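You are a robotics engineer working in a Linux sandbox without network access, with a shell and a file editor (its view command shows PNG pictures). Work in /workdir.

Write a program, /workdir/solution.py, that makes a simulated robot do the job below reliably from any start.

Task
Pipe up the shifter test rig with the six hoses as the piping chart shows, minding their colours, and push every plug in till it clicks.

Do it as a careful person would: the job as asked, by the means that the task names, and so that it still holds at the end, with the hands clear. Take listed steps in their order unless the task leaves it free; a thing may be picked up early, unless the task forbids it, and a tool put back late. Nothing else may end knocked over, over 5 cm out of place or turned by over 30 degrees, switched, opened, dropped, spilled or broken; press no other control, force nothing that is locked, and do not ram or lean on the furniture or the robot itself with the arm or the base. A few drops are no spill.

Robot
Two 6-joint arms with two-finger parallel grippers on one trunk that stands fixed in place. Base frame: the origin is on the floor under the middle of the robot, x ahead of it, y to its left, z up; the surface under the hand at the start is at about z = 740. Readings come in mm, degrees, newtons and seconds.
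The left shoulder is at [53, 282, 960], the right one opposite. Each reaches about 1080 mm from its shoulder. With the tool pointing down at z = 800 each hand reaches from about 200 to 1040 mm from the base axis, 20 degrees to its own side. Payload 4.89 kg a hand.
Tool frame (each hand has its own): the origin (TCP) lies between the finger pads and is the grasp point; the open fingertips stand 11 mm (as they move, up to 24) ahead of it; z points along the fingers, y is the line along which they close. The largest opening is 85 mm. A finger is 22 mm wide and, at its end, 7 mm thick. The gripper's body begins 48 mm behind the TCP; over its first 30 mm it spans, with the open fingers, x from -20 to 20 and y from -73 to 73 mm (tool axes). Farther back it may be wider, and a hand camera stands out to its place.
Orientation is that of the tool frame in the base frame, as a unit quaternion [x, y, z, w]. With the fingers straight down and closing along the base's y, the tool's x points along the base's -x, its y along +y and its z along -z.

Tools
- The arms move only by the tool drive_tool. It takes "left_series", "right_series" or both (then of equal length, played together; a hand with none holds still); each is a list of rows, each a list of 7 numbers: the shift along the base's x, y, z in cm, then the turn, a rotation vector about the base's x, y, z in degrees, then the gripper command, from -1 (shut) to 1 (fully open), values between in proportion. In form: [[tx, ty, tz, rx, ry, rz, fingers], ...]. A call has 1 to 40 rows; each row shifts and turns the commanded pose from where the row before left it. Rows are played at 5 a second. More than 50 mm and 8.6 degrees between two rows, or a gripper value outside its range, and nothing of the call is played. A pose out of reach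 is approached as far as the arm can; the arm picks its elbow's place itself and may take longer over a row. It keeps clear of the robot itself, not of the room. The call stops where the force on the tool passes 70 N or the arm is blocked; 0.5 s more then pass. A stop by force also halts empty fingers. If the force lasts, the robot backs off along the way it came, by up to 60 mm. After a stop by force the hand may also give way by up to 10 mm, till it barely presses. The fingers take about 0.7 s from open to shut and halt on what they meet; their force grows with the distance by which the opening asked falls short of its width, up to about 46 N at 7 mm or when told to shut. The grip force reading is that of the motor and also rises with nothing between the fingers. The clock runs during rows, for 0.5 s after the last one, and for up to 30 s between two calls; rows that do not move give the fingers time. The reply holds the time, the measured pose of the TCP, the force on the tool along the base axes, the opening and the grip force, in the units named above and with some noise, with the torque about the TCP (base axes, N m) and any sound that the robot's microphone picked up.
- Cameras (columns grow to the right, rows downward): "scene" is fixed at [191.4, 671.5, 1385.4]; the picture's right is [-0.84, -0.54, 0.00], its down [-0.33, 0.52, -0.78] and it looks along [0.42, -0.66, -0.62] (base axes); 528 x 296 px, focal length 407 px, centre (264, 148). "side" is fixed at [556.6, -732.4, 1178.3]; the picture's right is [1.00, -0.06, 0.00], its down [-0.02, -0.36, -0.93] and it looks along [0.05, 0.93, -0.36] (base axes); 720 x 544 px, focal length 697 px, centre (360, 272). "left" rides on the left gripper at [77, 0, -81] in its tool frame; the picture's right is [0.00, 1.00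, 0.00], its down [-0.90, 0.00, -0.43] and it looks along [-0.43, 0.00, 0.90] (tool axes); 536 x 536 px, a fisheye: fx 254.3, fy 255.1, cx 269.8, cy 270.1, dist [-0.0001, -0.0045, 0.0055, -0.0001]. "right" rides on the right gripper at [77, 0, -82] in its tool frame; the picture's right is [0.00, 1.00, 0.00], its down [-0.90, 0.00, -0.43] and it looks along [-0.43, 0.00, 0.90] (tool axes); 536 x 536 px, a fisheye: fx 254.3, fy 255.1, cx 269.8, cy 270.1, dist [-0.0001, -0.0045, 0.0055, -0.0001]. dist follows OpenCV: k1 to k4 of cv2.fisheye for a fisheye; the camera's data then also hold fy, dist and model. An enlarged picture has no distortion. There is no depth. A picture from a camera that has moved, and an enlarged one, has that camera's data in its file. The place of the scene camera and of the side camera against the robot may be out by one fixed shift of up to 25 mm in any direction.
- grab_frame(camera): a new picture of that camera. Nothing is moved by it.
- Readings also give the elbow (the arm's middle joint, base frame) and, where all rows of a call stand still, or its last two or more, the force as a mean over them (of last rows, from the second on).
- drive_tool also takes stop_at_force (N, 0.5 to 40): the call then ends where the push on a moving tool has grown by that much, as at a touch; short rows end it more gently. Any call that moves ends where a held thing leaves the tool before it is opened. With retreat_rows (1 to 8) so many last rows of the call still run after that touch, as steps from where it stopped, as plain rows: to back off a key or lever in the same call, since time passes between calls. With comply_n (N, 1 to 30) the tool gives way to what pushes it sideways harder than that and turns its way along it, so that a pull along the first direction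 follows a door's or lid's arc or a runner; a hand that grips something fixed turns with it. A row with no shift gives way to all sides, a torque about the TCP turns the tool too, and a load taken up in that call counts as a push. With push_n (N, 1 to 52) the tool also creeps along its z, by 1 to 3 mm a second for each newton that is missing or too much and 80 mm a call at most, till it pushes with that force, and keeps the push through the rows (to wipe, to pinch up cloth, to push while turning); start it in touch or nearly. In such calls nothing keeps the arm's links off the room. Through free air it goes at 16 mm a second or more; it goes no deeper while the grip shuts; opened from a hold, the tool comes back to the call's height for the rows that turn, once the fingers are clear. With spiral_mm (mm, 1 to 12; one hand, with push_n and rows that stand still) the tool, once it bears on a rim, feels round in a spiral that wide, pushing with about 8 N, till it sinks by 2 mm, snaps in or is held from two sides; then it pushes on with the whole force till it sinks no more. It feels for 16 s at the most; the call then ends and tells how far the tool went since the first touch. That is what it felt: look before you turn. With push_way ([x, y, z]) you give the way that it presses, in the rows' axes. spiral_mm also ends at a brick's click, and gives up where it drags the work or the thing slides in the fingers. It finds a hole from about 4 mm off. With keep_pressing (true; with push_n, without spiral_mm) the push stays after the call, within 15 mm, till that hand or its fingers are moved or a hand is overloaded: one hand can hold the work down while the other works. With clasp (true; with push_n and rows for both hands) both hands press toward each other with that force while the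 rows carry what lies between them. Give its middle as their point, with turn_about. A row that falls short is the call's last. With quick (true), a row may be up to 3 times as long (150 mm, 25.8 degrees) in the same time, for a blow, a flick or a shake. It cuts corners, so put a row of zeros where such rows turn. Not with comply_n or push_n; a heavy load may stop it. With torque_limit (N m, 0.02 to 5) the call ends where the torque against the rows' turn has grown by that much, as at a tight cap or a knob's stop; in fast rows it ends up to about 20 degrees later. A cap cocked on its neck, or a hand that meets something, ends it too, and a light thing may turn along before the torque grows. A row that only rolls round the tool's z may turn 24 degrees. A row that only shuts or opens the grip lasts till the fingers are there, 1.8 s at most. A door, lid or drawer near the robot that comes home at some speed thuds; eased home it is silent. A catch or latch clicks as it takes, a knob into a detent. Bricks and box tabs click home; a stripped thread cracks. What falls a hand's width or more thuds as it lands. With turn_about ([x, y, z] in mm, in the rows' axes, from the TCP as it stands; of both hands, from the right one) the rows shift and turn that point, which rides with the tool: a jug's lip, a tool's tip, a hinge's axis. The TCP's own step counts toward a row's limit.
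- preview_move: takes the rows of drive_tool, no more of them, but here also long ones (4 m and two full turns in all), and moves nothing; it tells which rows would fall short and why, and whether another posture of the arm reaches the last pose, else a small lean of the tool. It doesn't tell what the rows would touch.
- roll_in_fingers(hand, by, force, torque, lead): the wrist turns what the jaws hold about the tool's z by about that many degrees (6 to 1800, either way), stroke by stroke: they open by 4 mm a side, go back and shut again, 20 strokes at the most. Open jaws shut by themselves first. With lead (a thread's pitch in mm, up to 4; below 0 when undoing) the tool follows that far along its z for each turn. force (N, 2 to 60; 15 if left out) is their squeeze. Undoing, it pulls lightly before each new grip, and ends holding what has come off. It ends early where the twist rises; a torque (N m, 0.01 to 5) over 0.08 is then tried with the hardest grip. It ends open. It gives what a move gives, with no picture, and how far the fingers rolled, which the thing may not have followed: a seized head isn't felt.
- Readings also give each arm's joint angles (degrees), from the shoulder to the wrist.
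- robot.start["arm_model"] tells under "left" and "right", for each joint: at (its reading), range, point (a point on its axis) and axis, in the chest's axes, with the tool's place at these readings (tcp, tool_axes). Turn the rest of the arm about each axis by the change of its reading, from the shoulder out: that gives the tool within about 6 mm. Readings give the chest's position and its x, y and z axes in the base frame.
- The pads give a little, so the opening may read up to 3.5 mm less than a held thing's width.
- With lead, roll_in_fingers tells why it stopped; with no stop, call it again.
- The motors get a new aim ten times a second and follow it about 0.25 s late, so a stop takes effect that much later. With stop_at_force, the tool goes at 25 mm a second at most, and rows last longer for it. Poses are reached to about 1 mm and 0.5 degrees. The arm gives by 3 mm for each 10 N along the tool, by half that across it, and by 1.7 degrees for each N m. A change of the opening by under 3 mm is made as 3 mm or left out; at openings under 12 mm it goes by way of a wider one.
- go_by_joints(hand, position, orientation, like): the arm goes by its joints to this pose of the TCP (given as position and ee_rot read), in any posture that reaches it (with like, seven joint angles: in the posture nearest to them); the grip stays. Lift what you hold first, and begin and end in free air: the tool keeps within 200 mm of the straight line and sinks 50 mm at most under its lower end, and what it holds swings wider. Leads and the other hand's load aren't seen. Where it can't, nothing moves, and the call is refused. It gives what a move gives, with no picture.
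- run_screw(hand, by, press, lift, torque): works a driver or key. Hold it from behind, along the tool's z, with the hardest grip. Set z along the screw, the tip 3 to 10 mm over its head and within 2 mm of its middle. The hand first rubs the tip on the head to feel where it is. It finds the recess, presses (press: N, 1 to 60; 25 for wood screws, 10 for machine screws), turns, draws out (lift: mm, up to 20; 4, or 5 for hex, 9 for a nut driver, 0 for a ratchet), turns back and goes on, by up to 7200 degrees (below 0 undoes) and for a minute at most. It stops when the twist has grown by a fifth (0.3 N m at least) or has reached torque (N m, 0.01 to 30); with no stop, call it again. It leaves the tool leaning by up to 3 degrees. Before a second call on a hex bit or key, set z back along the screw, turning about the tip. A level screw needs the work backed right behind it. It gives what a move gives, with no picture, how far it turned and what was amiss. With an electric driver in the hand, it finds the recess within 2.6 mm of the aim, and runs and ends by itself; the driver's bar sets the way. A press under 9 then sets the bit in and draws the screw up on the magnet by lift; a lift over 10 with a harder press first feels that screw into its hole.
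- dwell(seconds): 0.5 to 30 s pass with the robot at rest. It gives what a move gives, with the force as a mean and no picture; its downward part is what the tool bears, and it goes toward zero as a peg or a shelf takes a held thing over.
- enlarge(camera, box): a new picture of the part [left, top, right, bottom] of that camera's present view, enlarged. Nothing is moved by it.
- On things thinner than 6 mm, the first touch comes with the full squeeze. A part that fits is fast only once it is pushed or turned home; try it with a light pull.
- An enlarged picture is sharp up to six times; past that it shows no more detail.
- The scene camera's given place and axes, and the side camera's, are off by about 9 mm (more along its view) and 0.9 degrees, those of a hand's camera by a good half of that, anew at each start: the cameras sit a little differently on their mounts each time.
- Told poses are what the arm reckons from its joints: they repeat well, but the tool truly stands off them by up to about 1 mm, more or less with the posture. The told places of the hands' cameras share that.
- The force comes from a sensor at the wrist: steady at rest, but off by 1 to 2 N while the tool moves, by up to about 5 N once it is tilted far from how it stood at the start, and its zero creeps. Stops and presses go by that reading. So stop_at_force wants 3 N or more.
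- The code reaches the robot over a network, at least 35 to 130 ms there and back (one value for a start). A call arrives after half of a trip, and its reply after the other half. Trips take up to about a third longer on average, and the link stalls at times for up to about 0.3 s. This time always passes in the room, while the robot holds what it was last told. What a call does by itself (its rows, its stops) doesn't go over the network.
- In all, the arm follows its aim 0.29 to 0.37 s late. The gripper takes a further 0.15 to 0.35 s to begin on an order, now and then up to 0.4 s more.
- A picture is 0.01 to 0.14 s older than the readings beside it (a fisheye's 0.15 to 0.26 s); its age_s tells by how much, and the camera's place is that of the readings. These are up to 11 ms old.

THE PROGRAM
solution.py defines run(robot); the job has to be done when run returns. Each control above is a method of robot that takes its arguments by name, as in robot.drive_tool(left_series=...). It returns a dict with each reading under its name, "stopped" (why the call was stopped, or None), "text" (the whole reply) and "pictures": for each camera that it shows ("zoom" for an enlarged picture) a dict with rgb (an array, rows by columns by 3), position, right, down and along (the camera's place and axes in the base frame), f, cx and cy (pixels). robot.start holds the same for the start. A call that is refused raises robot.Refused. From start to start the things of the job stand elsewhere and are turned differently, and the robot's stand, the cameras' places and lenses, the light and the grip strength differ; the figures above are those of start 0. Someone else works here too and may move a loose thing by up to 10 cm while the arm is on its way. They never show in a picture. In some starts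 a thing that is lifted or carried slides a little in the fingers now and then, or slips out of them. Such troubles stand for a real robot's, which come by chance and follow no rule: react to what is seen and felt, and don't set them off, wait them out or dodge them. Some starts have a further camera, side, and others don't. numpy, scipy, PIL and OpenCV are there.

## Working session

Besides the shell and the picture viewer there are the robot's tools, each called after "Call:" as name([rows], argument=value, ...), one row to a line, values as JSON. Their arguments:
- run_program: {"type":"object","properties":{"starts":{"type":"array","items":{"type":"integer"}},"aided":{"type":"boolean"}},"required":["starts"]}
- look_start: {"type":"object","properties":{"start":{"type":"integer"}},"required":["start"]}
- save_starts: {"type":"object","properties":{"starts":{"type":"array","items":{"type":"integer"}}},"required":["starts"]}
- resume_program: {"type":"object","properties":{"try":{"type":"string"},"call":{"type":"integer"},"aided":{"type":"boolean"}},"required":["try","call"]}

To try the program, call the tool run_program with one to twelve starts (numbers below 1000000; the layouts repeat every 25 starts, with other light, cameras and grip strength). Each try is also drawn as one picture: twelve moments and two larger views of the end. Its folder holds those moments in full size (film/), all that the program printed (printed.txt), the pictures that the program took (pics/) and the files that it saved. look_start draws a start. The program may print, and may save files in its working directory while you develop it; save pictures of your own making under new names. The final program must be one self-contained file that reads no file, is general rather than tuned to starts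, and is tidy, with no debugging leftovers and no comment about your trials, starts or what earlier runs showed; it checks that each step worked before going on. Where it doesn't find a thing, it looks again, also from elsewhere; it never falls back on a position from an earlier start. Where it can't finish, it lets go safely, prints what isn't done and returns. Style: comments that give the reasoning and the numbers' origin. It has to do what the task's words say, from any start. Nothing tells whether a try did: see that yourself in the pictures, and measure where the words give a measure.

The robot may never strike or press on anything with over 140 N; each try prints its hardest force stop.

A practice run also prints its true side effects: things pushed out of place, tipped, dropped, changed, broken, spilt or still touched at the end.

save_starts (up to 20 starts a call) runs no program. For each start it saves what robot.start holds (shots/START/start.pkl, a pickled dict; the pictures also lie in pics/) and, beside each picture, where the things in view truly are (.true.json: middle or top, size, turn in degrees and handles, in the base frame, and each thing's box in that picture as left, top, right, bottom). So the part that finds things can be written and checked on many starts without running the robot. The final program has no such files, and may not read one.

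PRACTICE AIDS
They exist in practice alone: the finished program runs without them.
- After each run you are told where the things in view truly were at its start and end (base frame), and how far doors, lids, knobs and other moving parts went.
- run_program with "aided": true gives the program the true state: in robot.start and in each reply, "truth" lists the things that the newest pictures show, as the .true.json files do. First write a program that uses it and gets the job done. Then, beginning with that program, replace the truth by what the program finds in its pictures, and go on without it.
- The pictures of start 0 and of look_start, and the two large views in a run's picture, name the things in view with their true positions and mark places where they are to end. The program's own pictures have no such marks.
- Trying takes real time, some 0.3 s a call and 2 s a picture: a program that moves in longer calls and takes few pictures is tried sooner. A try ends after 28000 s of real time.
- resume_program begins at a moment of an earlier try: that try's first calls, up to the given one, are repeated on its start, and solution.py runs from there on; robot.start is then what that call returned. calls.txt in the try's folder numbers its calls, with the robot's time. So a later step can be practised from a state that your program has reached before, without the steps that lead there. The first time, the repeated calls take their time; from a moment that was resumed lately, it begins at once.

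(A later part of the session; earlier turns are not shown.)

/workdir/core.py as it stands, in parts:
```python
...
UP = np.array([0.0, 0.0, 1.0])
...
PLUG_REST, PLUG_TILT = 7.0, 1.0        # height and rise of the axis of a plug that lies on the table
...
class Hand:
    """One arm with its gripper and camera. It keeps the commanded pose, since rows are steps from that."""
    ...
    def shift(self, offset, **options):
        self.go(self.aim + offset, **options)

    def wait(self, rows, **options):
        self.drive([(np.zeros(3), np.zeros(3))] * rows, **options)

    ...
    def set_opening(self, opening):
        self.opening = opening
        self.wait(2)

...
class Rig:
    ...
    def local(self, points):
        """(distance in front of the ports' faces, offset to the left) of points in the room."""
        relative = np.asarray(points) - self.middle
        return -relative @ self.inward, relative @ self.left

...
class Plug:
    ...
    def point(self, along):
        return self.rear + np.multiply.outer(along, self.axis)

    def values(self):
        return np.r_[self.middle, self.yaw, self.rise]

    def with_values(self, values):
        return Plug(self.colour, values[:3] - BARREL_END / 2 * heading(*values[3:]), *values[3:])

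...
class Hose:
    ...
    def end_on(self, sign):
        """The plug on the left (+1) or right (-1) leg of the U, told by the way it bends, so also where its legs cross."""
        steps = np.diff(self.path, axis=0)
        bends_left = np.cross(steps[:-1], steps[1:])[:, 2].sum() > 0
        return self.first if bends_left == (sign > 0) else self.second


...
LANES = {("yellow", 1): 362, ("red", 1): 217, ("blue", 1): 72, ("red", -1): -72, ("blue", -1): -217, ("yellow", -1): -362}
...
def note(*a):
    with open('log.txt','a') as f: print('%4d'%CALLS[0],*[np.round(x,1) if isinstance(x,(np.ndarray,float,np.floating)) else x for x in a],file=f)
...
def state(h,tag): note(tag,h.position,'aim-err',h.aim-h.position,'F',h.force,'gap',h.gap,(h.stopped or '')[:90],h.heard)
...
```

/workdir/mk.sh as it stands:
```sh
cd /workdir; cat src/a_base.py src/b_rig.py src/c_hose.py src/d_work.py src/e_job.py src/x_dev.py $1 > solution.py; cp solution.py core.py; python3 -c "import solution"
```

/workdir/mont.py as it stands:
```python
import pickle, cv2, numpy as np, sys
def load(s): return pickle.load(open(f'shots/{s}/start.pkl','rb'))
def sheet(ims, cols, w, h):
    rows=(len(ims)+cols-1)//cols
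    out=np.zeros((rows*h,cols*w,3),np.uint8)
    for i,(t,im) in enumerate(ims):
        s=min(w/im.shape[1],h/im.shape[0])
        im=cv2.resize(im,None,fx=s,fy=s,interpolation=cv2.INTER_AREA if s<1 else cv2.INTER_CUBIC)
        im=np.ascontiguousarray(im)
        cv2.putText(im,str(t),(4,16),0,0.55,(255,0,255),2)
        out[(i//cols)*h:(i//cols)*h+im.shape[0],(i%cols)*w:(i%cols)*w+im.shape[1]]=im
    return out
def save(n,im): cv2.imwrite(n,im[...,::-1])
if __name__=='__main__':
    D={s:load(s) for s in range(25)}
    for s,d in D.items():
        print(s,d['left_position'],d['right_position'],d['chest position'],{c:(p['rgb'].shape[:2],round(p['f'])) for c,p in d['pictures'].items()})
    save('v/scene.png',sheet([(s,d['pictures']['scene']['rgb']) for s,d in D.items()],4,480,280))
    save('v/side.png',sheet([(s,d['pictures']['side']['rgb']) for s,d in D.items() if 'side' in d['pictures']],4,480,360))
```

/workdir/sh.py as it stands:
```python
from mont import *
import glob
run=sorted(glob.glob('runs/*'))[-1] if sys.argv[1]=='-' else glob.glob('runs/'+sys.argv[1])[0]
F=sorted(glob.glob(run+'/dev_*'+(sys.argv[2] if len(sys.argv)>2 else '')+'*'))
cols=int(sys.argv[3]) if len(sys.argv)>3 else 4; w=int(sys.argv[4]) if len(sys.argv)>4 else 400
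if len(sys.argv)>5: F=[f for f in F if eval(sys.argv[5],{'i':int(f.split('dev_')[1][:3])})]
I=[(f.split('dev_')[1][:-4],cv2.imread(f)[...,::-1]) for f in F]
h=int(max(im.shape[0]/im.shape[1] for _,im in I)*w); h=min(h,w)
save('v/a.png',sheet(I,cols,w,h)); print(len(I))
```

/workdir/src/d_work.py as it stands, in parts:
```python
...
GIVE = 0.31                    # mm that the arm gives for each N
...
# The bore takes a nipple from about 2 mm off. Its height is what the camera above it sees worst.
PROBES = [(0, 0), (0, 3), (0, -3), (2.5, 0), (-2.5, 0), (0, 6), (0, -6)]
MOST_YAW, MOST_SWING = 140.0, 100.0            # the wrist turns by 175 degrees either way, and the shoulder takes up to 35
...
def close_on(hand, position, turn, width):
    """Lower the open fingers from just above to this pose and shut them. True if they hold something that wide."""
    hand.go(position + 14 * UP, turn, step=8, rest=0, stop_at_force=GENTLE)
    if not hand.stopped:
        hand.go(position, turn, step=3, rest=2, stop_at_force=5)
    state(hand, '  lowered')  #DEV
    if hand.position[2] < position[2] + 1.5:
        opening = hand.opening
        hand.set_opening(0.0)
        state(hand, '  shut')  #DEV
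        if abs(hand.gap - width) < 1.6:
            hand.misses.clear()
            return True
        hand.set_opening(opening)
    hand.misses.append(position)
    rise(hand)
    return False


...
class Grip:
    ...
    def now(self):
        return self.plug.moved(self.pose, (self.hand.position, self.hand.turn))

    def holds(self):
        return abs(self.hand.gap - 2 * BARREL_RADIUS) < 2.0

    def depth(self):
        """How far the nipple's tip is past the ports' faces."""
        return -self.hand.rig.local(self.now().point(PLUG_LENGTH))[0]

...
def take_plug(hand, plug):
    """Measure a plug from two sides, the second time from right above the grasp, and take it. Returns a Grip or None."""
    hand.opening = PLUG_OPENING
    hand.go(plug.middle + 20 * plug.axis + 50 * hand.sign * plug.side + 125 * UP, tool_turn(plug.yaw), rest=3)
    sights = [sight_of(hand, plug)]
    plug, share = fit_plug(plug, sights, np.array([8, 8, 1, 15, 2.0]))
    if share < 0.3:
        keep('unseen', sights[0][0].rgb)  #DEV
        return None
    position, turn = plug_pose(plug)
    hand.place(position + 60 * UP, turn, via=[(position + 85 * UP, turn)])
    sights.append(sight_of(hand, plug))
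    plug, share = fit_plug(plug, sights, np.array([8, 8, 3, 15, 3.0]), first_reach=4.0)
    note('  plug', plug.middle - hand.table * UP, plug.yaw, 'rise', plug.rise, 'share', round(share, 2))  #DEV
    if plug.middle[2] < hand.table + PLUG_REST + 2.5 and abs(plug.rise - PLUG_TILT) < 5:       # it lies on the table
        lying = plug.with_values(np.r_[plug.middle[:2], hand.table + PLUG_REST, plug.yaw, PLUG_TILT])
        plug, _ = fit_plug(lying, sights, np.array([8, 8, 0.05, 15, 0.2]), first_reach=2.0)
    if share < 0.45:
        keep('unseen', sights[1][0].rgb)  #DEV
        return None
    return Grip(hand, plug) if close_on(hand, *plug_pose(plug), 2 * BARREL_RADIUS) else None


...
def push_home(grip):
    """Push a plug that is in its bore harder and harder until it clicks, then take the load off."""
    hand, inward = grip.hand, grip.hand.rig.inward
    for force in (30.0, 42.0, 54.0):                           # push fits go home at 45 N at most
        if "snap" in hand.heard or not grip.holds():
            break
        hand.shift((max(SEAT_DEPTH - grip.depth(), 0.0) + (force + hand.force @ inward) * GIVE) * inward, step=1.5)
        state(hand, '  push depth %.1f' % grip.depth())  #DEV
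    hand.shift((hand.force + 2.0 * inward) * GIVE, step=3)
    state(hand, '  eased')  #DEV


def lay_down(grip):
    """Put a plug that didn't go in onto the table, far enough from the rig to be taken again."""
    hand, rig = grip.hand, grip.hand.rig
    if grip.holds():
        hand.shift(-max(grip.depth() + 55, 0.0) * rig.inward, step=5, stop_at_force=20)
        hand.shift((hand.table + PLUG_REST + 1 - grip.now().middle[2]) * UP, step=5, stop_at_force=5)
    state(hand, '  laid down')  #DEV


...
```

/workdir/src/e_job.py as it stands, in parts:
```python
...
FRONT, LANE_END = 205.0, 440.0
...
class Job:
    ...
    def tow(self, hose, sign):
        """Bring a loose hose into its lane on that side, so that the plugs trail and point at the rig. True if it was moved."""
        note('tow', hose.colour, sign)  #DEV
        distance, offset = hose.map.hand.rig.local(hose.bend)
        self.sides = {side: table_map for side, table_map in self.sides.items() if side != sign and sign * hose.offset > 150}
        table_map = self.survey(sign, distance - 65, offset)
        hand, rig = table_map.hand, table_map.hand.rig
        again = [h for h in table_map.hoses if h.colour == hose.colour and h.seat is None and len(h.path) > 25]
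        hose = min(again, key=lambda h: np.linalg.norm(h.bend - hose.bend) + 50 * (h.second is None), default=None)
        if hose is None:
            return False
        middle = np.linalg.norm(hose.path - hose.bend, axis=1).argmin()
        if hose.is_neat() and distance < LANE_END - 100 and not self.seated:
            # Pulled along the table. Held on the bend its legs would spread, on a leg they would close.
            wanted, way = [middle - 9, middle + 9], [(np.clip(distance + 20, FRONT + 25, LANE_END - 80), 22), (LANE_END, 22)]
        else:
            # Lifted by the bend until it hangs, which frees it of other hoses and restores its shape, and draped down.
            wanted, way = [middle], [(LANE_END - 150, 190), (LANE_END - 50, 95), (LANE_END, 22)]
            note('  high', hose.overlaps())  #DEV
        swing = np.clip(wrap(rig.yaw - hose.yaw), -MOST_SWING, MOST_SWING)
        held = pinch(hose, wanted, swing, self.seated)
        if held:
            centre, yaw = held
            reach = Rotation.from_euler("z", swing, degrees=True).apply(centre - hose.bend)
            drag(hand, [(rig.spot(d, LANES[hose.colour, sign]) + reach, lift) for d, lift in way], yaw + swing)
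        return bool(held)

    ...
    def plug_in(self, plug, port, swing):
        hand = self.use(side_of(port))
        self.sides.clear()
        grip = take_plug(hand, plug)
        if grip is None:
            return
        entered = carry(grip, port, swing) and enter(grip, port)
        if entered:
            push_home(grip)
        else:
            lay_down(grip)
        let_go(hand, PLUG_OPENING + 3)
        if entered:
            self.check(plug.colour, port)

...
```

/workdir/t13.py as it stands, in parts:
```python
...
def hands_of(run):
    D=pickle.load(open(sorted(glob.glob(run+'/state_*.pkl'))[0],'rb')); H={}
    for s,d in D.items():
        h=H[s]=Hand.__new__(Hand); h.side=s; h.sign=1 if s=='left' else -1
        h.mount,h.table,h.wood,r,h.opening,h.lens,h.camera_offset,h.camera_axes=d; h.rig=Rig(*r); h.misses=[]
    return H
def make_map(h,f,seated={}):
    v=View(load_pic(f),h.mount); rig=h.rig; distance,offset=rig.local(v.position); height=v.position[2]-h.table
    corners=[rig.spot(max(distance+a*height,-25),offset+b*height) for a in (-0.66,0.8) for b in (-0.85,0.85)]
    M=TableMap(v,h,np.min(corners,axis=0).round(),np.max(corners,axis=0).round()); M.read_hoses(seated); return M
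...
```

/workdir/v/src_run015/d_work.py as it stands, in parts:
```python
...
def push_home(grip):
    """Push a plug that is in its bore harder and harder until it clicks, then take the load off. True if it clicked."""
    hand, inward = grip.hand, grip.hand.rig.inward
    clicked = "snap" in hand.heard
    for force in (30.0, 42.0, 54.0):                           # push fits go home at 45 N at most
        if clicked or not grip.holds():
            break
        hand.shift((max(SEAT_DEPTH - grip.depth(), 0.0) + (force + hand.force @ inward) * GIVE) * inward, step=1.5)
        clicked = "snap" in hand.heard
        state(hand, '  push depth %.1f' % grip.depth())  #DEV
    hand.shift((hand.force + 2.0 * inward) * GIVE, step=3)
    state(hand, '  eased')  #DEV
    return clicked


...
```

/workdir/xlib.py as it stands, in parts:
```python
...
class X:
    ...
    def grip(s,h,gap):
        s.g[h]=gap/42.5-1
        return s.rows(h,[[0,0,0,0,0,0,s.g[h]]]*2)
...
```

Call:
run_program(starts=[30,32,33,35,12,15,19,22])

```text
start 30: the program ran to its end; ended at 1126 s after 499 calls; force stops 0; side effects: none; picture: runs/019_start30/film.png
truly, at the start (base frame, mm): blue hose middle [679.0, -32.0, 743.0]; blue hose plug middle [748.0, 42.0, 747.0], turned -58.0 degrees; blue hose plug middle [775.0, -3.0, 747.0], turned -58.0 degrees; blue hose middle [698.0, -244.0, 743.0]; blue hose plug middle [778.0, -182.0, 747.0], turned -67.0 degrees; blue hose plug middle [798.0, -230.0, 747.0], turned -67.0 degrees; red hose middle [715.0, 176.0, 743.0]; red hose plug middle [815.0, 158.0, 747.0], turned -115.0 degrees; red hose plug middle [792.0, 111.0, 747.0], turned -115.0 degrees; red hose middle [633.0, -82.0, 745.0]; red hose plug middle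 [709.0, -10.0, 748.0], turned -62.0 degrees; red hose plug middle [738.0, -87.0, 747.0], turned -78.0 degrees; yellow hose middle [542.0, 167.0, 743.0]; yellow hose plug middle [636.0, 203.0, 748.0], turned -84.0 degrees; yellow hose plug middle [641.0, 151.0, 747.0], turned -84.0 degrees; yellow hose middle [723.0, -327.0, 743.0]
truly, at the end (base frame, mm): blue hose middle [731.0, 10.0, 767.0]; blue hose plug middle [825.0, 53.0, 785.0], turned -91.0 degrees; blue hose plug middle [825.0, -32.0, 785.0], turned -90.0 degrees; blue hose middle [732.0, -117.0, 764.0]; blue hose plug middle [825.0, -74.0, 785.0], turned -90.0 degrees; blue hose plug middle [825.0, -159.0, 785.0], turned -90.0 degrees; red hose middle [729.0, 119.0, 771.0]; red hose plug middle [825.0, 143.0, 785.0], turned -90.0 degrees; red hose plug middle [825.0, 93.0, 785.0], turned -90.0 degrees; red hose middle [733.0, -183.0, 768.0]; red hose plug middle [825.0, -119.0, 785.0], turned -89.0 degrees; red hose plug middle [825.0, -249.0, 785.0], turned -89.0 degrees; yellow hose middle [741.0, 107.0, 771.0]; yellow hose plug middle [825.0, 203.0, 785.0], turned -90.0 degrees; yellow hose plug middle [825.0, 13.0, 785.0], turned -91.0 degrees; yellow hose middle [732.0, -254.0, 769.0]
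All twelve plugs are home.

start 32: the program ran to its end; ended at 1059 s after 469 calls; force stops 0; side effects: none; picture: runs/019_start32/film.png
truly, at the start (base frame, mm): blue hose middle [633.0, 36.0, 743.0]; blue hose plug middle [703.0, 109.0, 747.0], turned -59.0 degrees; blue hose plug middle [729.0, 65.0, 747.0], turned -58.0 degrees; blue hose middle [529.0, -132.0, 745.0]; blue hose plug middle [618.0, -86.0, 747.0], turned -77.0 degrees; blue hose plug middle [627.0, -127.0, 748.0], turned -70.0 degrees; red hose middle [613.0, 196.0, 743.0]; red hose plug middle [705.0, 238.0, 747.0], turned -81.0 degrees; red hose plug middle [714.0, 186.0, 747.0], turned -81.0 degrees; red hose middle [555.0, -43.0, 745.0]; red hose plug middle [633.0, 21.0, 748.0], turned -65.0 degrees; red hose plug middle [655.0, -28.0, 747.0], turned -67.0 degrees; yellow hose middle [620.0, 353.0, 743.0]; yellow hose plug middle [715.0, 388.0, 747.0], turned -85.0 degrees; yellow hose plug middle [719.0, 336.0, 747.0], turned -85.0 degrees; yellow hose middle [589.0, -198.0, 746.0]
truly, at the end (base frame, mm): blue hose middle [631.0, 110.0, 766.0]; blue hose plug middle [725.0, 153.0, 785.0], turned -90.0 degrees; blue hose plug middle [725.0, 68.0, 785.0], turned -90.0 degrees; blue hose middle [631.0, -14.0, 768.0]; blue hose plug middle [725.0, 26.0, 785.0], turned -90.0 degrees; blue hose plug middle [725.0, -59.0, 785.0], turned -90.0 degrees; red hose middle [630.0, 213.0, 770.0]; red hose plug middle [725.0, 243.0, 785.0], turned -90.0 degrees; red hose plug middle [725.0, 193.0, 785.0], turned -90.0 degrees; red hose middle [633.0, -83.0, 771.0]; red hose plug middle [725.0, -19.0, 785.0], turned -90.0 degrees; red hose plug middle [725.0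, -149.0, 785.0], turned -91.0 degrees; yellow hose middle [642.0, 206.0, 770.0]; yellow hose plug middle [725.0, 303.0, 785.0], turned -90.0 degrees; yellow hose plug middle [725.0, 113.0, 785.0], turned -91.0 degrees; yellow hose middle [631.0, -152.0, 780.0]
All twelve plugs are home.

start 33: the program ran to its end; ended at 1070 s after 498 calls; force stops 0; side effects: none; picture: runs/019_start33/film.png
truly, at the start (base frame, mm): blue hose middle [550.0, 101.0, 743.0]; blue hose plug middle [644.0, 65.0, 747.0], turned -126.0 degrees; blue hose plug middle [614.0, 23.0, 747.0], turned -126.0 degrees; blue hose middle [621.0, -158.0, 743.0]; blue hose plug middle [717.0, -129.0, 747.0], turned -89.0 degrees; blue hose plug middle [718.0, -181.0, 747.0], turned -89.0 degrees; red hose middle [616.0, 99.0, 751.0]; red hose plug middle [677.0, 178.0, 747.0], turned -53.0 degrees; red hose plug middle [708.0, 136.0, 747.0], turned -53.0 degrees; red hose middle [514.0, -9.0, 743.0]; red hose plug middle [612.0, -33.0, 747.0], turned -119.0 degrees; red hose plug middle [586.0, -79.0, 747.0], turned -119.0 degrees; yellow hose middle [616.0, 245.0, 743.0]; yellow hose plug middle [705.0, 292.0, 747.0], turned -77.0 degrees; yellow hose plug middle [717.0, 241.0, 747.0], turned -77.0 degrees; yellow hose middle [565.0, -290.0, 743.0]
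truly, at the end (base frame, mm): blue hose middle [631.0, 61.0, 766.0]; blue hose plug middle [725.0, 103.0, 785.0], turned -91.0 degrees; blue hose plug middle [725.0, 18.0, 785.0], turned -90.0 degrees; blue hose middle [631.0, -65.0, 766.0]; blue hose plug middle [725.0, -24.0, 785.0], turned -90.0 degrees; blue hose plug middle [725.0, -109.0, 785.0], turned -91.0 degrees; red hose middle [630.0, 164.0, 775.0]; red hose plug middle [725.0, 193.0, 784.0], turned -91.0 degrees; red hose plug middle [725.0, 143.0, 785.0], turned -90.0 degrees; red hose middle [633.0, -133.0, 769.0]; red hose plug middle [725.0, -69.0, 785.0], turned -90.0 degrees; red hose plug middle [725.0, -199.0, 785.0], turned -90.0 degrees; yellow hose middle [641.0, 157.0, 771.0]; yellow hose plug middle [725.0, 253.0, 785.0], turned -90.0 degrees; yellow hose plug middle [725.0, 63.0, 785.0], turned -91.0 degrees; yellow hose middle [632.0, -202.0, 770.0]
All twelve plugs are home.

start 35: the program ran to its end; ended at 1071 s after 481 calls; force stops 0; side effects: none; picture: runs/019_start35/film.png
truly, at the start (base frame, mm): blue hose middle [518.0, 59.0, 743.0]; blue hose plug middle [618.0, 66.0, 747.0], turned -101.0 degrees; blue hose plug middle [609.0, 15.0, 747.0], turned -101.0 degrees; blue hose middle [534.0, -87.0, 745.0]; blue hose plug middle [630.0, -61.0, 748.0], turned -90.0 degrees; blue hose plug middle [633.0, -112.0, 747.0], turned -90.0 degrees; red hose middle [618.0, 103.0, 749.0]; red hose plug middle [692.0, 168.0, 748.0], turned -62.0 degrees; red hose plug middle [717.0, 122.0, 747.0], turned -62.0 degrees; red hose middle [612.0, -62.0, 743.0]; red hose plug middle [705.0, -23.0, 747.0], turned -82.0 degrees; red hose plug middle [713.0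, -74.0, 747.0], turned -82.0 degrees; yellow hose middle [565.0, 211.0, 743.0]; yellow hose plug middle [642.0, 276.0, 747.0], turned -65.0 degrees; yellow hose plug middle [664.0, 229.0, 747.0], turned -65.0 degrees; yellow hose middle [454.0, -199.0, 743.0]
truly, at the end (base frame, mm): blue hose middle [631.0, 62.0, 768.0]; blue hose plug middle [725.0, 103.0, 785.0], turned -90.0 degrees; blue hose plug middle [725.0, 18.0, 785.0], turned -90.0 degrees; blue hose middle [631.0, -65.0, 767.0]; blue hose plug middle [725.0, -24.0, 785.0], turned -90.0 degrees; blue hose plug middle [725.0, -109.0, 785.0], turned -90.0 degrees; red hose middle [630.0, 169.0, 779.0]; red hose plug middle [725.0, 193.0, 785.0], turned -90.0 degrees; red hose plug middle [725.0, 143.0, 785.0], turned -90.0 degrees; red hose middle [633.0, -135.0, 770.0]; red hose plug middle [725.0, -69.0, 785.0], turned -89.0 degrees; red hose plug middle [725.0, -199.0, 785.0], turned -90.0 degrees; yellow hose middle [640.0, 157.0, 773.0]; yellow hose plug middle [725.0, 253.0, 785.0], turned -90.0 degrees; yellow hose plug middle [725.0, 63.0, 785.0], turned -91.0 degrees; yellow hose middle [632.0, -200.0, 770.0]
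All twelve plugs are home.

start 12: the program ran to its end; ended at 996 s after 458 calls; force stops 0; side effects: none; picture: runs/019_start12/film.png
truly, at the start (base frame, mm): blue hose middle [694.0, 20.0, 743.0]; blue hose plug middle [778.0, 76.0, 747.0], turned -72.0 degrees; blue hose plug middle [794.0, 26.0, 747.0], turned -72.0 degrees; blue hose middle [709.0, -151.0, 745.0]; blue hose plug middle [808.0, -166.0, 748.0], turned -109.0 degrees; blue hose plug middle [795.0, -195.0, 747.0], turned -103.0 degrees; red hose middle [596.0, 170.0, 743.0]; red hose plug middle [695.0, 187.0, 747.0], turned -95.0 degrees; red hose plug middle [690.0, 135.0, 747.0], turned -95.0 degrees; red hose middle [739.0, -120.0, 746.0]; red hose plug middle [798.0, -41.0, 748.0], turned -52.0 degrees; red hose plug middle [830.0, -73.0, 748.0], turned -51.0 degrees; yellow hose middle [735.0, 364.0, 743.0]; yellow hose plug middle [829.0, 328.0, 747.0], turned -126.0 degrees; yellow hose plug middle [798.0, 286.0, 747.0], turned -126.0 degrees; yellow hose middle [702.0, -332.0, 743.0]
truly, at the end (base frame, mm): blue hose middle [731.0, 59.0, 767.0]; blue hose plug middle [825.0, 103.0, 785.0], turned -90.0 degrees; blue hose plug middle [825.0, 18.0, 785.0], turned -90.0 degrees; blue hose middle [731.0, -64.0, 769.0]; blue hose plug middle [825.0, -24.0, 785.0], turned -90.0 degrees; blue hose plug middle [825.0, -109.0, 785.0], turned -90.0 degrees; red hose middle [729.0, 170.0, 771.0]; red hose plug middle [825.0, 193.0, 785.0], turned -91.0 degrees; red hose plug middle [825.0, 143.0, 785.0], turned -90.0 degrees; red hose middle [733.0, -135.0, 770.0]; red hose plug middle [825.0, -69.0, 785.0], turned -89.0 degrees; red hose plug middle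 [825.0, -199.0, 785.0], turned -90.0 degrees; yellow hose middle [741.0, 156.0, 771.0]; yellow hose plug middle [825.0, 253.0, 785.0], turned -90.0 degrees; yellow hose plug middle [825.0, 63.0, 785.0], turned -91.0 degrees; yellow hose middle [732.0, -200.0, 770.0]
All twelve plugs are home.

start 15: the program ran to its end; ended at 1115 s after 491 calls; force stops 0; side effects: none; picture: runs/019_start15/film.png
truly, at the start (base frame, mm): blue hose middle [602.0, 87.0, 743.0]; blue hose plug middle [701.0, 105.0, 747.0], turned -95.0 degrees; blue hose plug middle [696.0, 53.0, 747.0], turned -95.0 degrees; blue hose middle [547.0, -137.0, 743.0]; blue hose plug middle [645.0, -144.0, 747.0], turned -109.0 degrees; blue hose plug middle [635.0, -189.0, 747.0], turned -108.0 degrees; red hose middle [583.0, 238.0, 751.0]; red hose plug middle [680.0, 213.0, 747.0], turned -121.0 degrees; red hose plug middle [653.0, 169.0, 747.0], turned -121.0 degrees; red hose middle [551.0, -94.0, 746.0]; red hose plug middle [637.0, -51.0, 747.0], turned -77.0 degrees; red hose plug middle [648.0, -76.0, 748.0], turned -67.0 degrees; yellow hose middle [506.0, 210.0, 743.0]; yellow hose plug middle [572.0, 285.0, 747.0], turned -56.0 degrees; yellow hose plug middle [601.0, 242.0, 747.0], turned -56.0 degrees; yellow hose middle [506.0, -248.0, 743.0]
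truly, at the end (base frame, mm): blue hose middle [631.0, 62.0, 768.0]; blue hose plug middle [725.0, 103.0, 785.0], turned -90.0 degrees; blue hose plug middle [725.0, 18.0, 785.0], turned -90.0 degrees; blue hose middle [630.0, -69.0, 773.0]; blue hose plug middle [725.0, -109.0, 785.0], turned 90.0 degrees; blue hose plug middle [725.0, -24.0, 785.0], turned 90.0 degrees; red hose middle [630.0, 164.0, 777.0]; red hose plug middle [725.0, 193.0, 785.0], turned -90.0 degrees; red hose plug middle [725.0, 143.0, 785.0], turned -90.0 degrees; red hose middle [633.0, -135.0, 770.0]; red hose plug middle [725.0, -69.0, 785.0], turned -90.0 degrees; red hose plug middle [725.0, -199.0, 785.0], turned -90.0 degrees; yellow hose middle [641.0, 156.0, 772.0]; yellow hose plug middle [725.0, 253.0, 785.0], turned -89.0 degrees; yellow hose plug middle [725.0, 63.0, 785.0], turned -91.0 degrees; yellow hose middle [632.0, -203.0, 769.0]
All twelve plugs are home.

start 19: the program ran to its end; ended at 1014 s after 482 calls; force stops 0; side effects: none; picture: runs/019_start19/film.png
truly, at the start (base frame, mm): blue hose middle [612.0, 94.0, 743.0]; blue hose plug middle [674.0, 174.0, 747.0], turned -53.0 degrees; blue hose plug middle [705.0, 132.0, 747.0], turned -53.0 degrees; blue hose middle [557.0, -61.0, 746.0]; blue hose plug middle [640.0, -112.0, 748.0], turned 64.0 degrees; blue hose plug middle [612.0, -135.0, 749.0], turned 27.0 degrees; red hose middle [494.0, 225.0, 743.0]; red hose plug middle [594.0, 214.0, 747.0], turned -111.0 degrees; red hose plug middle [575.0, 166.0, 747.0], turned -111.0 degrees; red hose middle [542.0, -55.0, 750.0]; red hose plug middle [598.0, 29.0, 749.0], turned -45.0 degrees; red hose plug middle [631.0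, -9.0, 749.0], turned -50.0 degrees; yellow hose middle [486.0, 319.0, 743.0]; yellow hose plug middle [587.0, 325.0, 747.0], turned -102.0 degrees; yellow hose plug middle [576.0, 274.0, 747.0], turned -102.0 degrees; yellow hose middle [609.0, -214.0, 743.0]
truly, at the end (base frame, mm): blue hose middle [631.0, 107.0, 766.0]; blue hose plug middle [725.0, 153.0, 785.0], turned -91.0 degrees; blue hose plug middle [725.0, 68.0, 785.0], turned -90.0 degrees; blue hose middle [631.0, -12.0, 766.0]; blue hose plug middle [725.0, 26.0, 785.0], turned -90.0 degrees; blue hose plug middle [725.0, -59.0, 785.0], turned -91.0 degrees; red hose middle [629.0, 219.0, 771.0]; red hose plug middle [725.0, 243.0, 785.0], turned -90.0 degrees; red hose plug middle [725.0, 193.0, 785.0], turned -90.0 degrees; red hose middle [633.0, -82.0, 769.0]; red hose plug middle [725.0, -19.0, 785.0], turned -90.0 degrees; red hose plug middle [725.0, -149.0, 785.0], turned -91.0 degrees; yellow hose middle [641.0, 207.0, 770.0]; yellow hose plug middle [725.0, 303.0, 785.0], turned -90.0 degrees; yellow hose plug middle [725.0, 113.0, 785.0], turned -91.0 degrees; yellow hose middle [632.0, -150.0, 771.0]
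All twelve plugs are home.

start 22: the program ran to its end; ended at 1235 s after 555 calls; force stops 0; side effects: none; picture: runs/019_start22/film.png
truly, at the start (base frame, mm): blue hose middle [566.0, 17.0, 743.0]; blue hose plug middle [650.0, 73.0, 747.0], turned -71.0 degrees; blue hose plug middle [666.0, 24.0, 747.0], turned -71.0 degrees; blue hose middle [612.0, -112.0, 746.0]; blue hose plug middle [712.0, -128.0, 748.0], turned -113.0 degrees; blue hose plug middle [690.0, -178.0, 747.0], turned -117.0 degrees; red hose middle [602.0, 172.0, 743.0]; red hose plug middle [702.0, 181.0, 747.0], turned -100.0 degrees; red hose plug middle [693.0, 129.0, 747.0], turned -100.0 degrees; red hose middle [655.0, -68.0, 743.0]; red hose plug middle [742.0, -19.0, 747.0], turned -76.0 degrees; red hose plug middle [757.0, -69.0, 747.0], turned -77.0 degrees; yellow hose middle [670.0, 225.0, 743.0]; yellow hose plug middle [751.0, 272.0, 747.0], turned -62.0 degrees; yellow hose plug middle [775.0, 226.0, 747.0], turned -62.0 degrees; yellow hose middle [532.0, -261.0, 743.0]
truly, at the end (base frame, mm): blue hose middle [682.0, 59.0, 764.0]; blue hose plug middle [775.0, 103.0, 784.0], turned -91.0 degrees; blue hose plug middle [775.0, 18.0, 785.0], turned -90.0 degrees; blue hose middle [682.0, -64.0, 764.0]; blue hose plug middle [775.0, -24.0, 785.0], turned -90.0 degrees; blue hose plug middle [775.0, -109.0, 785.0], turned -90.0 degrees; red hose middle [681.0, 166.0, 766.0]; red hose plug middle [775.0, 194.0, 785.0], turned -91.0 degrees; red hose plug middle [775.0, 143.0, 785.0], turned -90.0 degrees; red hose middle [683.0, -135.0, 769.0]; red hose plug middle [775.0, -69.0, 785.0], turned -90.0 degrees; red hose plug middle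 [775.0, -199.0, 785.0], turned -90.0 degrees; yellow hose middle [693.0, 162.0, 767.0]; yellow hose plug middle [775.0, 253.0, 785.0], turned -90.0 degrees; yellow hose plug middle [775.0, 64.0, 785.0], turned -91.0 degrees; yellow hose middle [682.0, -203.0, 770.0]
All twelve plugs are home.
```

```bash
cd /workdir; sh lg.sh 019 | sed -e 's/ e[456]\.[0-9] P[23][0-9]\* S-\?[01]\.[0-9]\?/ ok/g; s/\( S[01]\.[0-9]\?\)\{5,\}/ S../g; s/ p0.0//g; s/ r-[45]\.[0-9],s\(1.0\|0.9\)//g'; sed -i 's/^python3 - "\$@" <<.P.$/python3 - "$@" <<"P" | sed -e "s\/ e[456]\\.[0-9] P[23][0-9]\\* S-\\?[01]\\.[0-9]\\?\/ ok\/g; s\/\\( S[01]\\.[0-9]\\?\\)\\{5,\\}\/ S..\/g; s\/ p0.0\/\/g; s\/ r-[45]\\.[0-9],s\\(1.0\\|0.9\\)\/\/g"/' lg.sh; sh lg.sh 018
```

```text
== runs/019_start12
rough0.7 cal0.0[7,6,5,4,5] cal0.0[7,6,6,4,5] | 78 Tr1 | 111 Tb1 | 156 Ty-1 | 192 Tb-1 HIGH | 241 Tr-1 | 286 Ty1 | 324 b21/2: (265,42,0) ok | 379 b21/1: (152,221,80) ok | 429 y66/2: (264,345,10) ok | 487 y66/1: (169,257,90) ok | 539 r146/2: (262,151,-10) ok | 596 r146/1: (124,338,70) ok | 646 b-21/2: (267,-142,20) ok | 706 b-21/1: (196,-220,-100) ok | 759 r-66/2: (258,-16,10) ok | 816 r-66/1: (24,-189,-30) ok | 856 y-146/2: (268,-323,0) ok | 910 y-146/1: (178,-343,-90) e7.0 P27* S..
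991 All twelve plugs are home.
== runs/019_start15
rough0.7 cal0.0[7,6,6,4,5] cal0.0[7,5,6,4,5] | 76 Ty-1 | 115 Ty1 HIGH | 168 Tb-1 HIGH p0.8 | 221 Tr-1 HIGH p0.4 LOWERED(15.6 stopped in row 7 (right h) | 278 Tr1 | 316 Tb1 | 359 b21/2: (261,16,-10)!c0.349,True FREE | 389 b21/2: (283,23,-10) ok | 448 b21/1: (149,215,80) ok | 493 y66/2: (220,300,-10) ok | 553 y66/1: (178,272,90) ok | 604 r146/2: (267,140,-20) ok | 659 r146/1: (208,332,100) ok | 713 b-21/2: | 718 Tb-1 HIGH | 765 b-21/2: (256,-159,10) ok | 823 b-21/1: (180,-205,-90) ok | 875 r-66/2: (261,3,20) ok | 933 r-66/1: (95,-258,-60) ok | 979 y-146/2: (247,-314,10) ok | 1031 y-146/1: (173,-337,-90) ok S..
1111 All twelve plugs are home.
== runs/019_start19
rough0.6 cal0.2[7,6,6,4,5] cal0.1[7,6,6,4,5] | 73 Ty1 HIGH | 119 Tr1 | 149 Tr-1 HIGH | 203 Tb-1 | 246 Ty-1 | 285 Tb1 | 331 b21/2: (267,33,0) ok pic20seat | 389 b21/1: (177,219,90) ok | 439 y66/2: (217,292,-10) ok | 495 y66/1: (175,267,90) ok | 542 r146/2: (262,156,-10) ok | 596 r146/1: (123,341,70) INHAND[0.8, -2.3, 0.9],1.0 ok | 641 b-21/2: (268,-168,10)!c0.087,True FREE | 669 b-21/2: (287,-184,-10) ok | 724 b-21/1: (189,-211,-100) ok | 774 r-66/2: (261,-13,10) ok | 830 r-66/1: (213,-259,-100) ok | 880 y-146/2: (250,-323,0) ok | 935 y-146/1: (174,-339,-90) ok S..
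1010 All twelve plugs are home.
== runs/019_start22
rough0.6 cal0.1[6,6,5,4,5] cal0.1[7,5,6,4,5] | 75 Ty-1 | 112 Tb1 LOWERED(16.0 stopped in row 7 (left ha) | 156 Tr1 HIGH | 204 Tb-1 HIGH | 261 Tr-1 | 308 Ty1 | 348 b21/2: (260,43,0) e-0.0 e8.0 P31 P44 WATCH left [764. 17.5 810.3] yaw -0.2 F [-56. 7.9 16.3] None ['push_home957', 'shift218', 'go215', 'follow212', 'drive195'] P56 S0.9?0.1@21 pic20seat S0.?0.0@21 pic21seat S-3.2?0.0@21 pic22seat | 419 b21/2: | 429 Tb1 HIGH | 486 b21/2: | 492 Tb1 HIGH | 538 b21/2: (270,10,-10)!c1.051,True FREE | 565 b21/2: (277,39,0) ok | 622 b21/1: (214,225,100) INHAND[1.0, 0.5, -0.6],0.5 ok | 674 y66/2: (268,323,10) ok | 733 y66/1: (185,283,110) ok | 784 r146/2: (261,178,0) ok | 838 r146/1: (206,350,100) ok | 892 b-21/2: (271,-140,20) INHAND[-0.1, 1.2, -0.8],0.5 ok | 948 b-21/1: (190,-224,-90) ok | 1000 r-66/2: (272,0,20) ok | 1055 r-66/1: (43,-218,-40) ok | 1097 y-146/2: (263,-299,10) ok | 1153 y-146/1: (183,-338,-90) ok S..
1231 All twelve plugs are home.
== runs/019_start30
rough0.7 cal0.1[6,6,6,4,5] cal0.2[7,7,6,4,5] | 75 Ty1 HIGH | 124 Tr-1 HIGH | 179 Tb1 | 224 Tb-1 | 259 Tr1 | 298 Ty-1 | 340 b21/2: (258,16,-10)!c0.795,True FREE | 372 b21/2: (308,11,-10) ok | 430 b21/1: (167,217,90) ok | 482 y66/2: (265,308,-10) e7.0 P26* S0.9 | 538 y66/1: (197,267,100) ok | 588 r146/2: (262,147,-20) ok | 643 r146/1: (154,340,80) ok | 693 b-21/2: | 699 Tb-1 HIGH | 746 b-21/2: (259,-157,10)!c1.487,True FREE | 773 b-21/2: (271,-198,0) INHAND[0.2, -2.2, -0.7],0.9 ok | 830 b-21/1: (192,-230,-90) ok | 880 r-66/2: (269,-1,10) INHAND[0.1, -2.1, -0.2],0.9 ok | 936 r-66/1: (183,-276,-90) INHAND[0.2, -2.4, 0.1],0.9 ok | 987 y-146/2: (261,-306,10) ok | 1044 y-146/1: (179,-344,-90) ok S..
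1121 All twelve plugs are home.
== runs/019_start32
rough0.7 cal0.1[7,6,5,4,5] cal0.0[7,5,6,4,5] | 77 Tb-1 HIGH | 125 Tr-1 HIGH | 179 Ty-1 HIGH | 232 Tr1 | 274 Ty1 | 309 Tb1 | 356 b21/2: (260,24,-10) ok | 416 b21/1: (164,217,90) ok | 469 y66/2: (232,342,0) ok | 529 y66/1: (173,260,90) ok | 582 r146/2: (262,189,0) ok | 636 r146/1: (172,334,90) ok | 691 b-21/2: (261,-176,0) ok | 752 b-21/1: (198,-222,-100) ok | 806 r-66/2: (263,-18,10) ok | 865 r-66/1: (158,-270,-80) ok | 915 y-146/2: (238,-296,10) ok | 973 y-146/1: (195,-344,-100) ok S..
1055 All twelve plugs are home.
== runs/019_start33
rough0.7 cal0.1[7,6,5,4,5] cal0.1[7,6,6,4,5] | 74 Tr-1 | 120 Tb1 | 133 Ty-1 | 167 Tb1 HIGH LOWERED(16.4 stopped in row 7 (left ha) | 223 Ty1 LOWERED(16.4 stopped in row 7 (left ha) | 263 Tb-1 | 303 Tb-1 | 317 Tr1 | 361 b21/2: (274,-7,-20)!c0.051,True FREE | 391 b21/2: (281,10,-20) ok | 448 b21/1: (173,234,90) ok | 499 y66/2: (245,310,-10) ok | 557 y66/1: (174,256,90) ok | 607 r146/2: (260,156,-10) ok | 662 r146/1: (200,327,100) e6.7 P33 P43 P44* S0.5 | 718 b-21/2: (258,-163,10) ok | 778 b-21/1: (180,-212,-90) ok | 829 r-66/2: (270,-22,10) ok | 887 r-66/1: (104,-262,-70) ok | 933 y-146/2: (246,-307,10) ok | 989 y-146/1: (173,-338,-90) ok S..
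1066 All twelve plugs are home.
== runs/019_start35
rough0.6 cal0.1[7,6,5,4,5] cal0.0[7,5,6,4,5] | 79 Ty-1 | 119 Tb1 | 160 Tr1 HIGH p0.3 | 219 Tb-1 HIGH | 275 Ty1 | 315 Tr-1 | 362 b21/2: (261,16,-10) ok | 420 b21/1: (83,202,60) ok | 468 y66/2: (242,308,-10)!c0.682,True FREE | 495 y66/2: (220,337,10) ok | 557 y66/1: (123,235,70) ok | 605 r146/2: (260,187,0) ok | 661 r146/1: (111,344,70) ok | 708 b-21/2: (269,-144,10) ok | 769 b-21/1: (202,-224,-100) ok | 821 r-66/2: (260,-15,10) ok | 880 r-66/1: (39,-215,-40) ok | 926 y-146/2: (255,-280,20) ok | 984 y-146/1: (175,-346,-90) ok S..
1067 All twelve plugs are home.
== runs/018_start7
| 79 Tb-1 | 124 Tr-1 | 175 Ty-1 | 220 Tr1 | 260 Ty1 | 296 Tb1
343 
```

```bash
cd /workdir; awk '$1>=348 && $1<=430' runs/019_start22/log.txt | cut -c1-190; python3 sh.py 019_start22 '' 5 320 'i>=17 and i<=31'
```

```text
 348   pic 17 map
 348   hoses [('r', None, 77), ('r', None, 76), ('y', None, 76), ('b', None, 75)]
 348 checkpoint {}
 348 connect blue 21 106 empty [21, 106]
 351   pic 18 map
 351   hoses [('r', None, 77), ('r', None, 76), ('y', None, 77), ('b', None, 75)]
 351   can take blue [260.8  43.5] 0.0 0.000 True
 360   plug [495.9  42.1   6.7] 0.1 rise -5.2 share 1.0
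 365   lowered [496.2  41.7 765.5] aim-err [0.4 0.4 0. ] F [ 0.3 -0.  -0. ] gap 22.4  
 367   shut [496.2  41.7 765.7] aim-err [ 0.4  0.4 -0.2] F [0.2 0.1 0.2] gap 14.4  
 383   carried [738.7  18.  826.6] aim-err [-0.2  0.5  0.3] F [ 0.2 -0.3 -0.1] gap 14.0  
 387   in hand [0.1 0.3 0.1 0.6 0.5] tip [0.1 0.6 0.3] 0.7
 387   pic 19 hand
 394   probe 0 0 depth -0.0 [752.6  18.1 804.6] aim-err [0. 0. 0.] F [-1.   0.  -0.1] gap 14.0 stopped in row 6 (left hand): the force on the tool changed by as much as was asked; the c 
 402   probe 0 3 depth 8.0 [760.6  18.5 809. ] aim-err [ 1.  -0.3 -2.1] F [-4.2 -0.1  4.4] gap 14.0  
 405   push depth 10.6 [763.6  17.9 810.1] aim-err [10.   0.3 -3.2] F [-31.6   4.2  11.5] gap 14.0  
 407   push depth 10.7 [763.9  17.7 810.2] aim-err [14.3  0.5 -3.3] F [-44.6   7.1  15. ] gap 14.0  
 409 WATCH left [764.   17.5 810.3] yaw -0.2 F [-56.    7.9  16.3] None  ['push_home957', 'shift218', 'go215', 'follow212', 'drive195']
 409   push depth 10.6 [764.   17.5 810.3] aim-err [18.3  0.7 -3.4] F [-56.    7.9  16.3] gap 14.0  
 411   eased [763.1  20.4 810.6] aim-err [2.5 0.3 1.4] F [-4.9 -1.7 -1. ] gap 14.0  
 415   seat blue 21 [0.9 0.5 0.  0.  0. ] 0.1
 415   pic 20 seat
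 417   seat blue 21 [0. 0. 0. 0. 0.] 0.0
 417   pic 21 seat
 419   seat blue 21 [-3.2 -0.2 -0.  -0.1  0. ] 0.0
 419   pic 22 seat
 419 connect blue 21 106 empty [21, 106]
 422   pic 23 map
 422   hoses [('r', None, 77), ('r', None, 76), ('y', None, 76), ('b', None, 78)]
 429   pic 24 map
 429   hoses [('r', None, 77), ('y', None, 77), ('b', None, 77), ('b', None, -63)]
 429 tow blue 1
15
```

View /workdir/v/a.png

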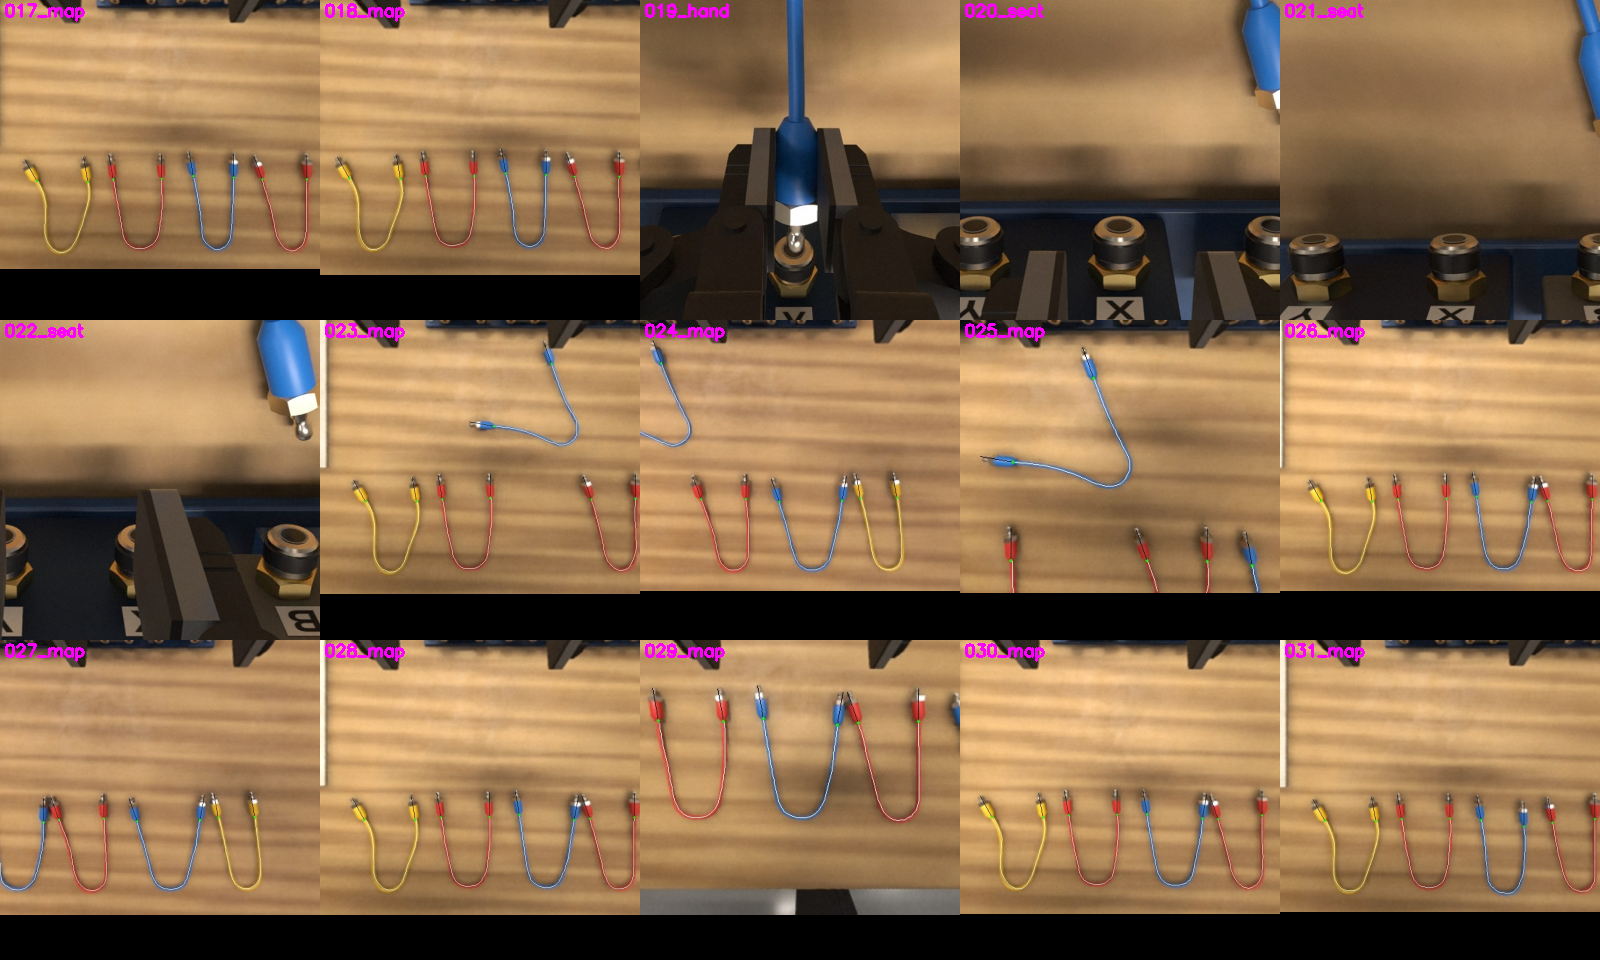

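```bash
cd /workdir; cat > t15.py <<'E'
from t13 import *
import re
rows=[]
for run in sorted(glob.glob('runs/'+sys.argv[1])):
    H=hands_of(run); P={}; cur=None
    for l in open(run+'/log.txt'):
        w=l.split()
        if w[1]=='checkpoint': T=float(w[0]); break
        if w[1]=='tow': cur=(w[2],int(w[3])); high=0
        if w[1]=='high': high=1
        if w[1]=='pinch':
            wanted=[int(x) for x in re.findall(r'int64\((\d+)\)',l)]; P[cur]=(high,int(w[4])-int(np.mean(wanted)))
    n=[int(l.split()[0]) for l in open(run+'/calls.txt') if 'grab' in l and float(l.split()[1])<T+1]
    k=len(n)
    F=[f for f in sorted(glob.glob(run+'/pics/*_left.png')+glob.glob(run+'/pics/*_right.png')) if '/000_' not in f][:k]
    for side,sg in (('left',1),('right',-1)):
        f=[x for x in F if side in x][-1]; M=make_map(H[side],f)
        for h in M.hoses:
            if h.second and abs(h.offset-LANES[h.colour,sg])<70 and (h.colour,sg) in P and h.nearest>200:
                a,b=[M.hand.rig.local(h.end_on(s).point(25.))[1]-LANES[h.colour,sg] for s in (1,-1)]
                rows.append((*P[h.colour,sg],int(a-b),int((a+b)/2)))
for hi in (0,1):
    for d in sorted({abs(r[1]) for r in rows if r[0]==hi}):
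        print(hi,d,sorted(r[2] for r in rows if r[0]==hi and abs(r[1])==d),'mid',sorted(r[3] for r in rows if r[0]==hi and abs(r[1])==d))
E
python3 t15.py '019*'; grep -h ' plug \[' runs/01[679]*/log.txt | python3 -c "
import sys,re,numpy as np
R=np.array([[float(x) for x in re.search(r'\[\s*\S+\s+\S+\s+(\S+?)\s*\] \S+ rise (\S+)',l).groups()] for l in sys.stdin])
print(len(R),np.percentile(R,[0,1,5,25,50,75,95,99,100],axis=0).round(1).T); print(R[(R[:,0]>8.6)|(abs(R[:,1]-1)>6.5)].tolist())"
```

```text
0 9 [41, 63, 63, 65, 68, 69, 71, 73, 74, 75, 76, 76, 78, 79, 79, 79, 83, 84, 84, 87, 90, 91, 91, 92, 92, 93, 95, 98, 99, 102, 108, 122] mid [-32, -22, -16, -16, -15, -15, -13, -9, -8, -7, -6, -4, -3, -1, 0, 3, 7, 7, 8, 10, 11, 11, 12, 13, 14, 14, 15, 18, 22, 23, 24, 25]
1 0 [94, 99, 100, 101, 102, 108, 116, 120, 125, 126, 127, 136, 146] mid [-22, -10, -9, -8, -7, -3, 0, 0, 0, 0, 3, 7, 8]
1 4 [101] mid [21]
1 6 [99] mid [22]
1 12 [-31] mid [9]
209 [[ 4.5  4.9  5.5  6.1  6.6  7.   7.7  8.3  8.6]
 [-7.5 -5.7 -4.7 -3.1 -0.3  1.   2.   2.6  2.9]]
[[7.6, -7.5], [7.4, -5.7], [6.2, -5.7], [6.3, -5.9]]
```

```bash
cd /workdir; python3 - <<'E'
def sub(path, old, new):
    s=open(path).read(); assert s.count(old)==1,(path,old,s.count(old)); open(path,'w').write(s.replace(old,new))
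def between(path,a,b,new):
    s=open(path).read(); i=s.index(a); j=s.index(b,i); open(path,'w').write(s[:i]+new+s[j:])
D='src/d_work.py'; J='src/e_job.py'
sub(D,"abs(plug.rise - PLUG_TILT) < 5:       # it lies on the table","abs(plug.rise - PLUG_TILT) < 12:\n        # It lies on the table, which tells its height and tilt better than an outline with glints in it does.")
sub(D,"PROBES = [(0, 0), (0, 3), (0, -3), (2.5, 0), (-2.5, 0), (0, 6), (0, -6)]","PROBES = [(0, 0), (0, -3), (0, 3), (2.5, 0), (-2.5, 0), (0, -6), (0, 6)]")
sub(D,'''harder and harder until it clicks, then take the load off."""
    hand, inward = grip.hand, grip.hand.rig.inward
''','''harder and harder until it clicks, then take the load off. True if it clicked."""
    hand, inward = grip.hand, grip.hand.rig.inward
''')
sub(D,'''    hand.shift((hand.force + 2.0 * inward) * GIVE, step=3)
    state(hand, '  eased')  #DEV
''','''    clicked = "snap" in hand.heard
    hand.shift((hand.force + 2.0 * inward) * GIVE, step=3)
    state(hand, '  eased')  #DEV
    return clicked
''')
between(D,'def lay_down','    state(hand','''def lay_down(grip):
    """Put a plug that didn't go in onto the table, far enough from the rig to be taken again. One that sticks stays."""
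    hand = grip.hand
    if grip.holds():
        hand.shift(-max(grip.depth() + 70, 0.0) * hand.rig.inward, step=5, stop_at_force=15)
    if grip.holds() and grip.depth() < 0:
        hand.shift((hand.table + PLUG_REST + 1 - grip.now().middle[2]) * UP, step=4, stop_at_force=5)
''')
sub(J,'''        if entered:
            push_home(grip)
        else:
            lay_down(grip)
''','''        if not (entered and push_home(grip)):
            lay_down(grip)
''')
sub(J,"[middle - 9, middle + 9], [(np","[middle - 10, middle + 10], [(np")
sub(J,"wanted, way = [middle], [(LANE_END","wanted, way = [middle - 6, middle + 6], [(LANE_END")
E
cat > src/x_exp.py <<'E'

# fault injection
LIMIT=2600
RNG=[None]
def rng(hand):
    if RNG[0] is None: RNG[0]=np.random.default_rng(int(abs(hand.mount).sum()*1e6))
    return RNG[0]
_follow=Hand.follow
def follow(self,poses,*a,**k):
    if getattr(self,'sab',False):
        self.sab=False; r=rng(self); i=int(r.integers(len(poses))); i=len(poses)-1 if r.random()<0.3 else i
        p0=self.aim if i==0 else poses[i-1][0]; f=r.uniform(0.4,1)
        _follow(self,list(poses[:i])+[(p0+(poses[i][0]-p0)*f,poses[i][1])],*a,**k)
        note('  DROP',i,len(poses),np.array(self.rig.local(self.position)),self.position[2]-self.table)
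        self.set_opening(self.gap+8); self.wait(3); self.set_opening(0.); self.stopped='slip'; return
    _follow(self,poses,*a,**k)
Hand.follow=follow
_carry=carry
def carry(grip,*a):
    r=rng(grip.hand); u=r.random(); grip.hand.sab=u<0.3
    if u>0.7:
        d=np.r_[r.normal(0,2)*grip.plug.axis[:2],r.uniform(0,3),0,r.normal(0,4)]; note('  SLIDE',d); grip.plug=grip.plug.with_values(grip.plug.values()+d)
    return _carry(grip,*a)
_drag=drag
def drag(hand,*a):
    hand.sab=rng(hand).random()<0.25
    return _drag(hand,*a)
E
sh mk.sh src/x_exp.py
```

```text
(no output)
```

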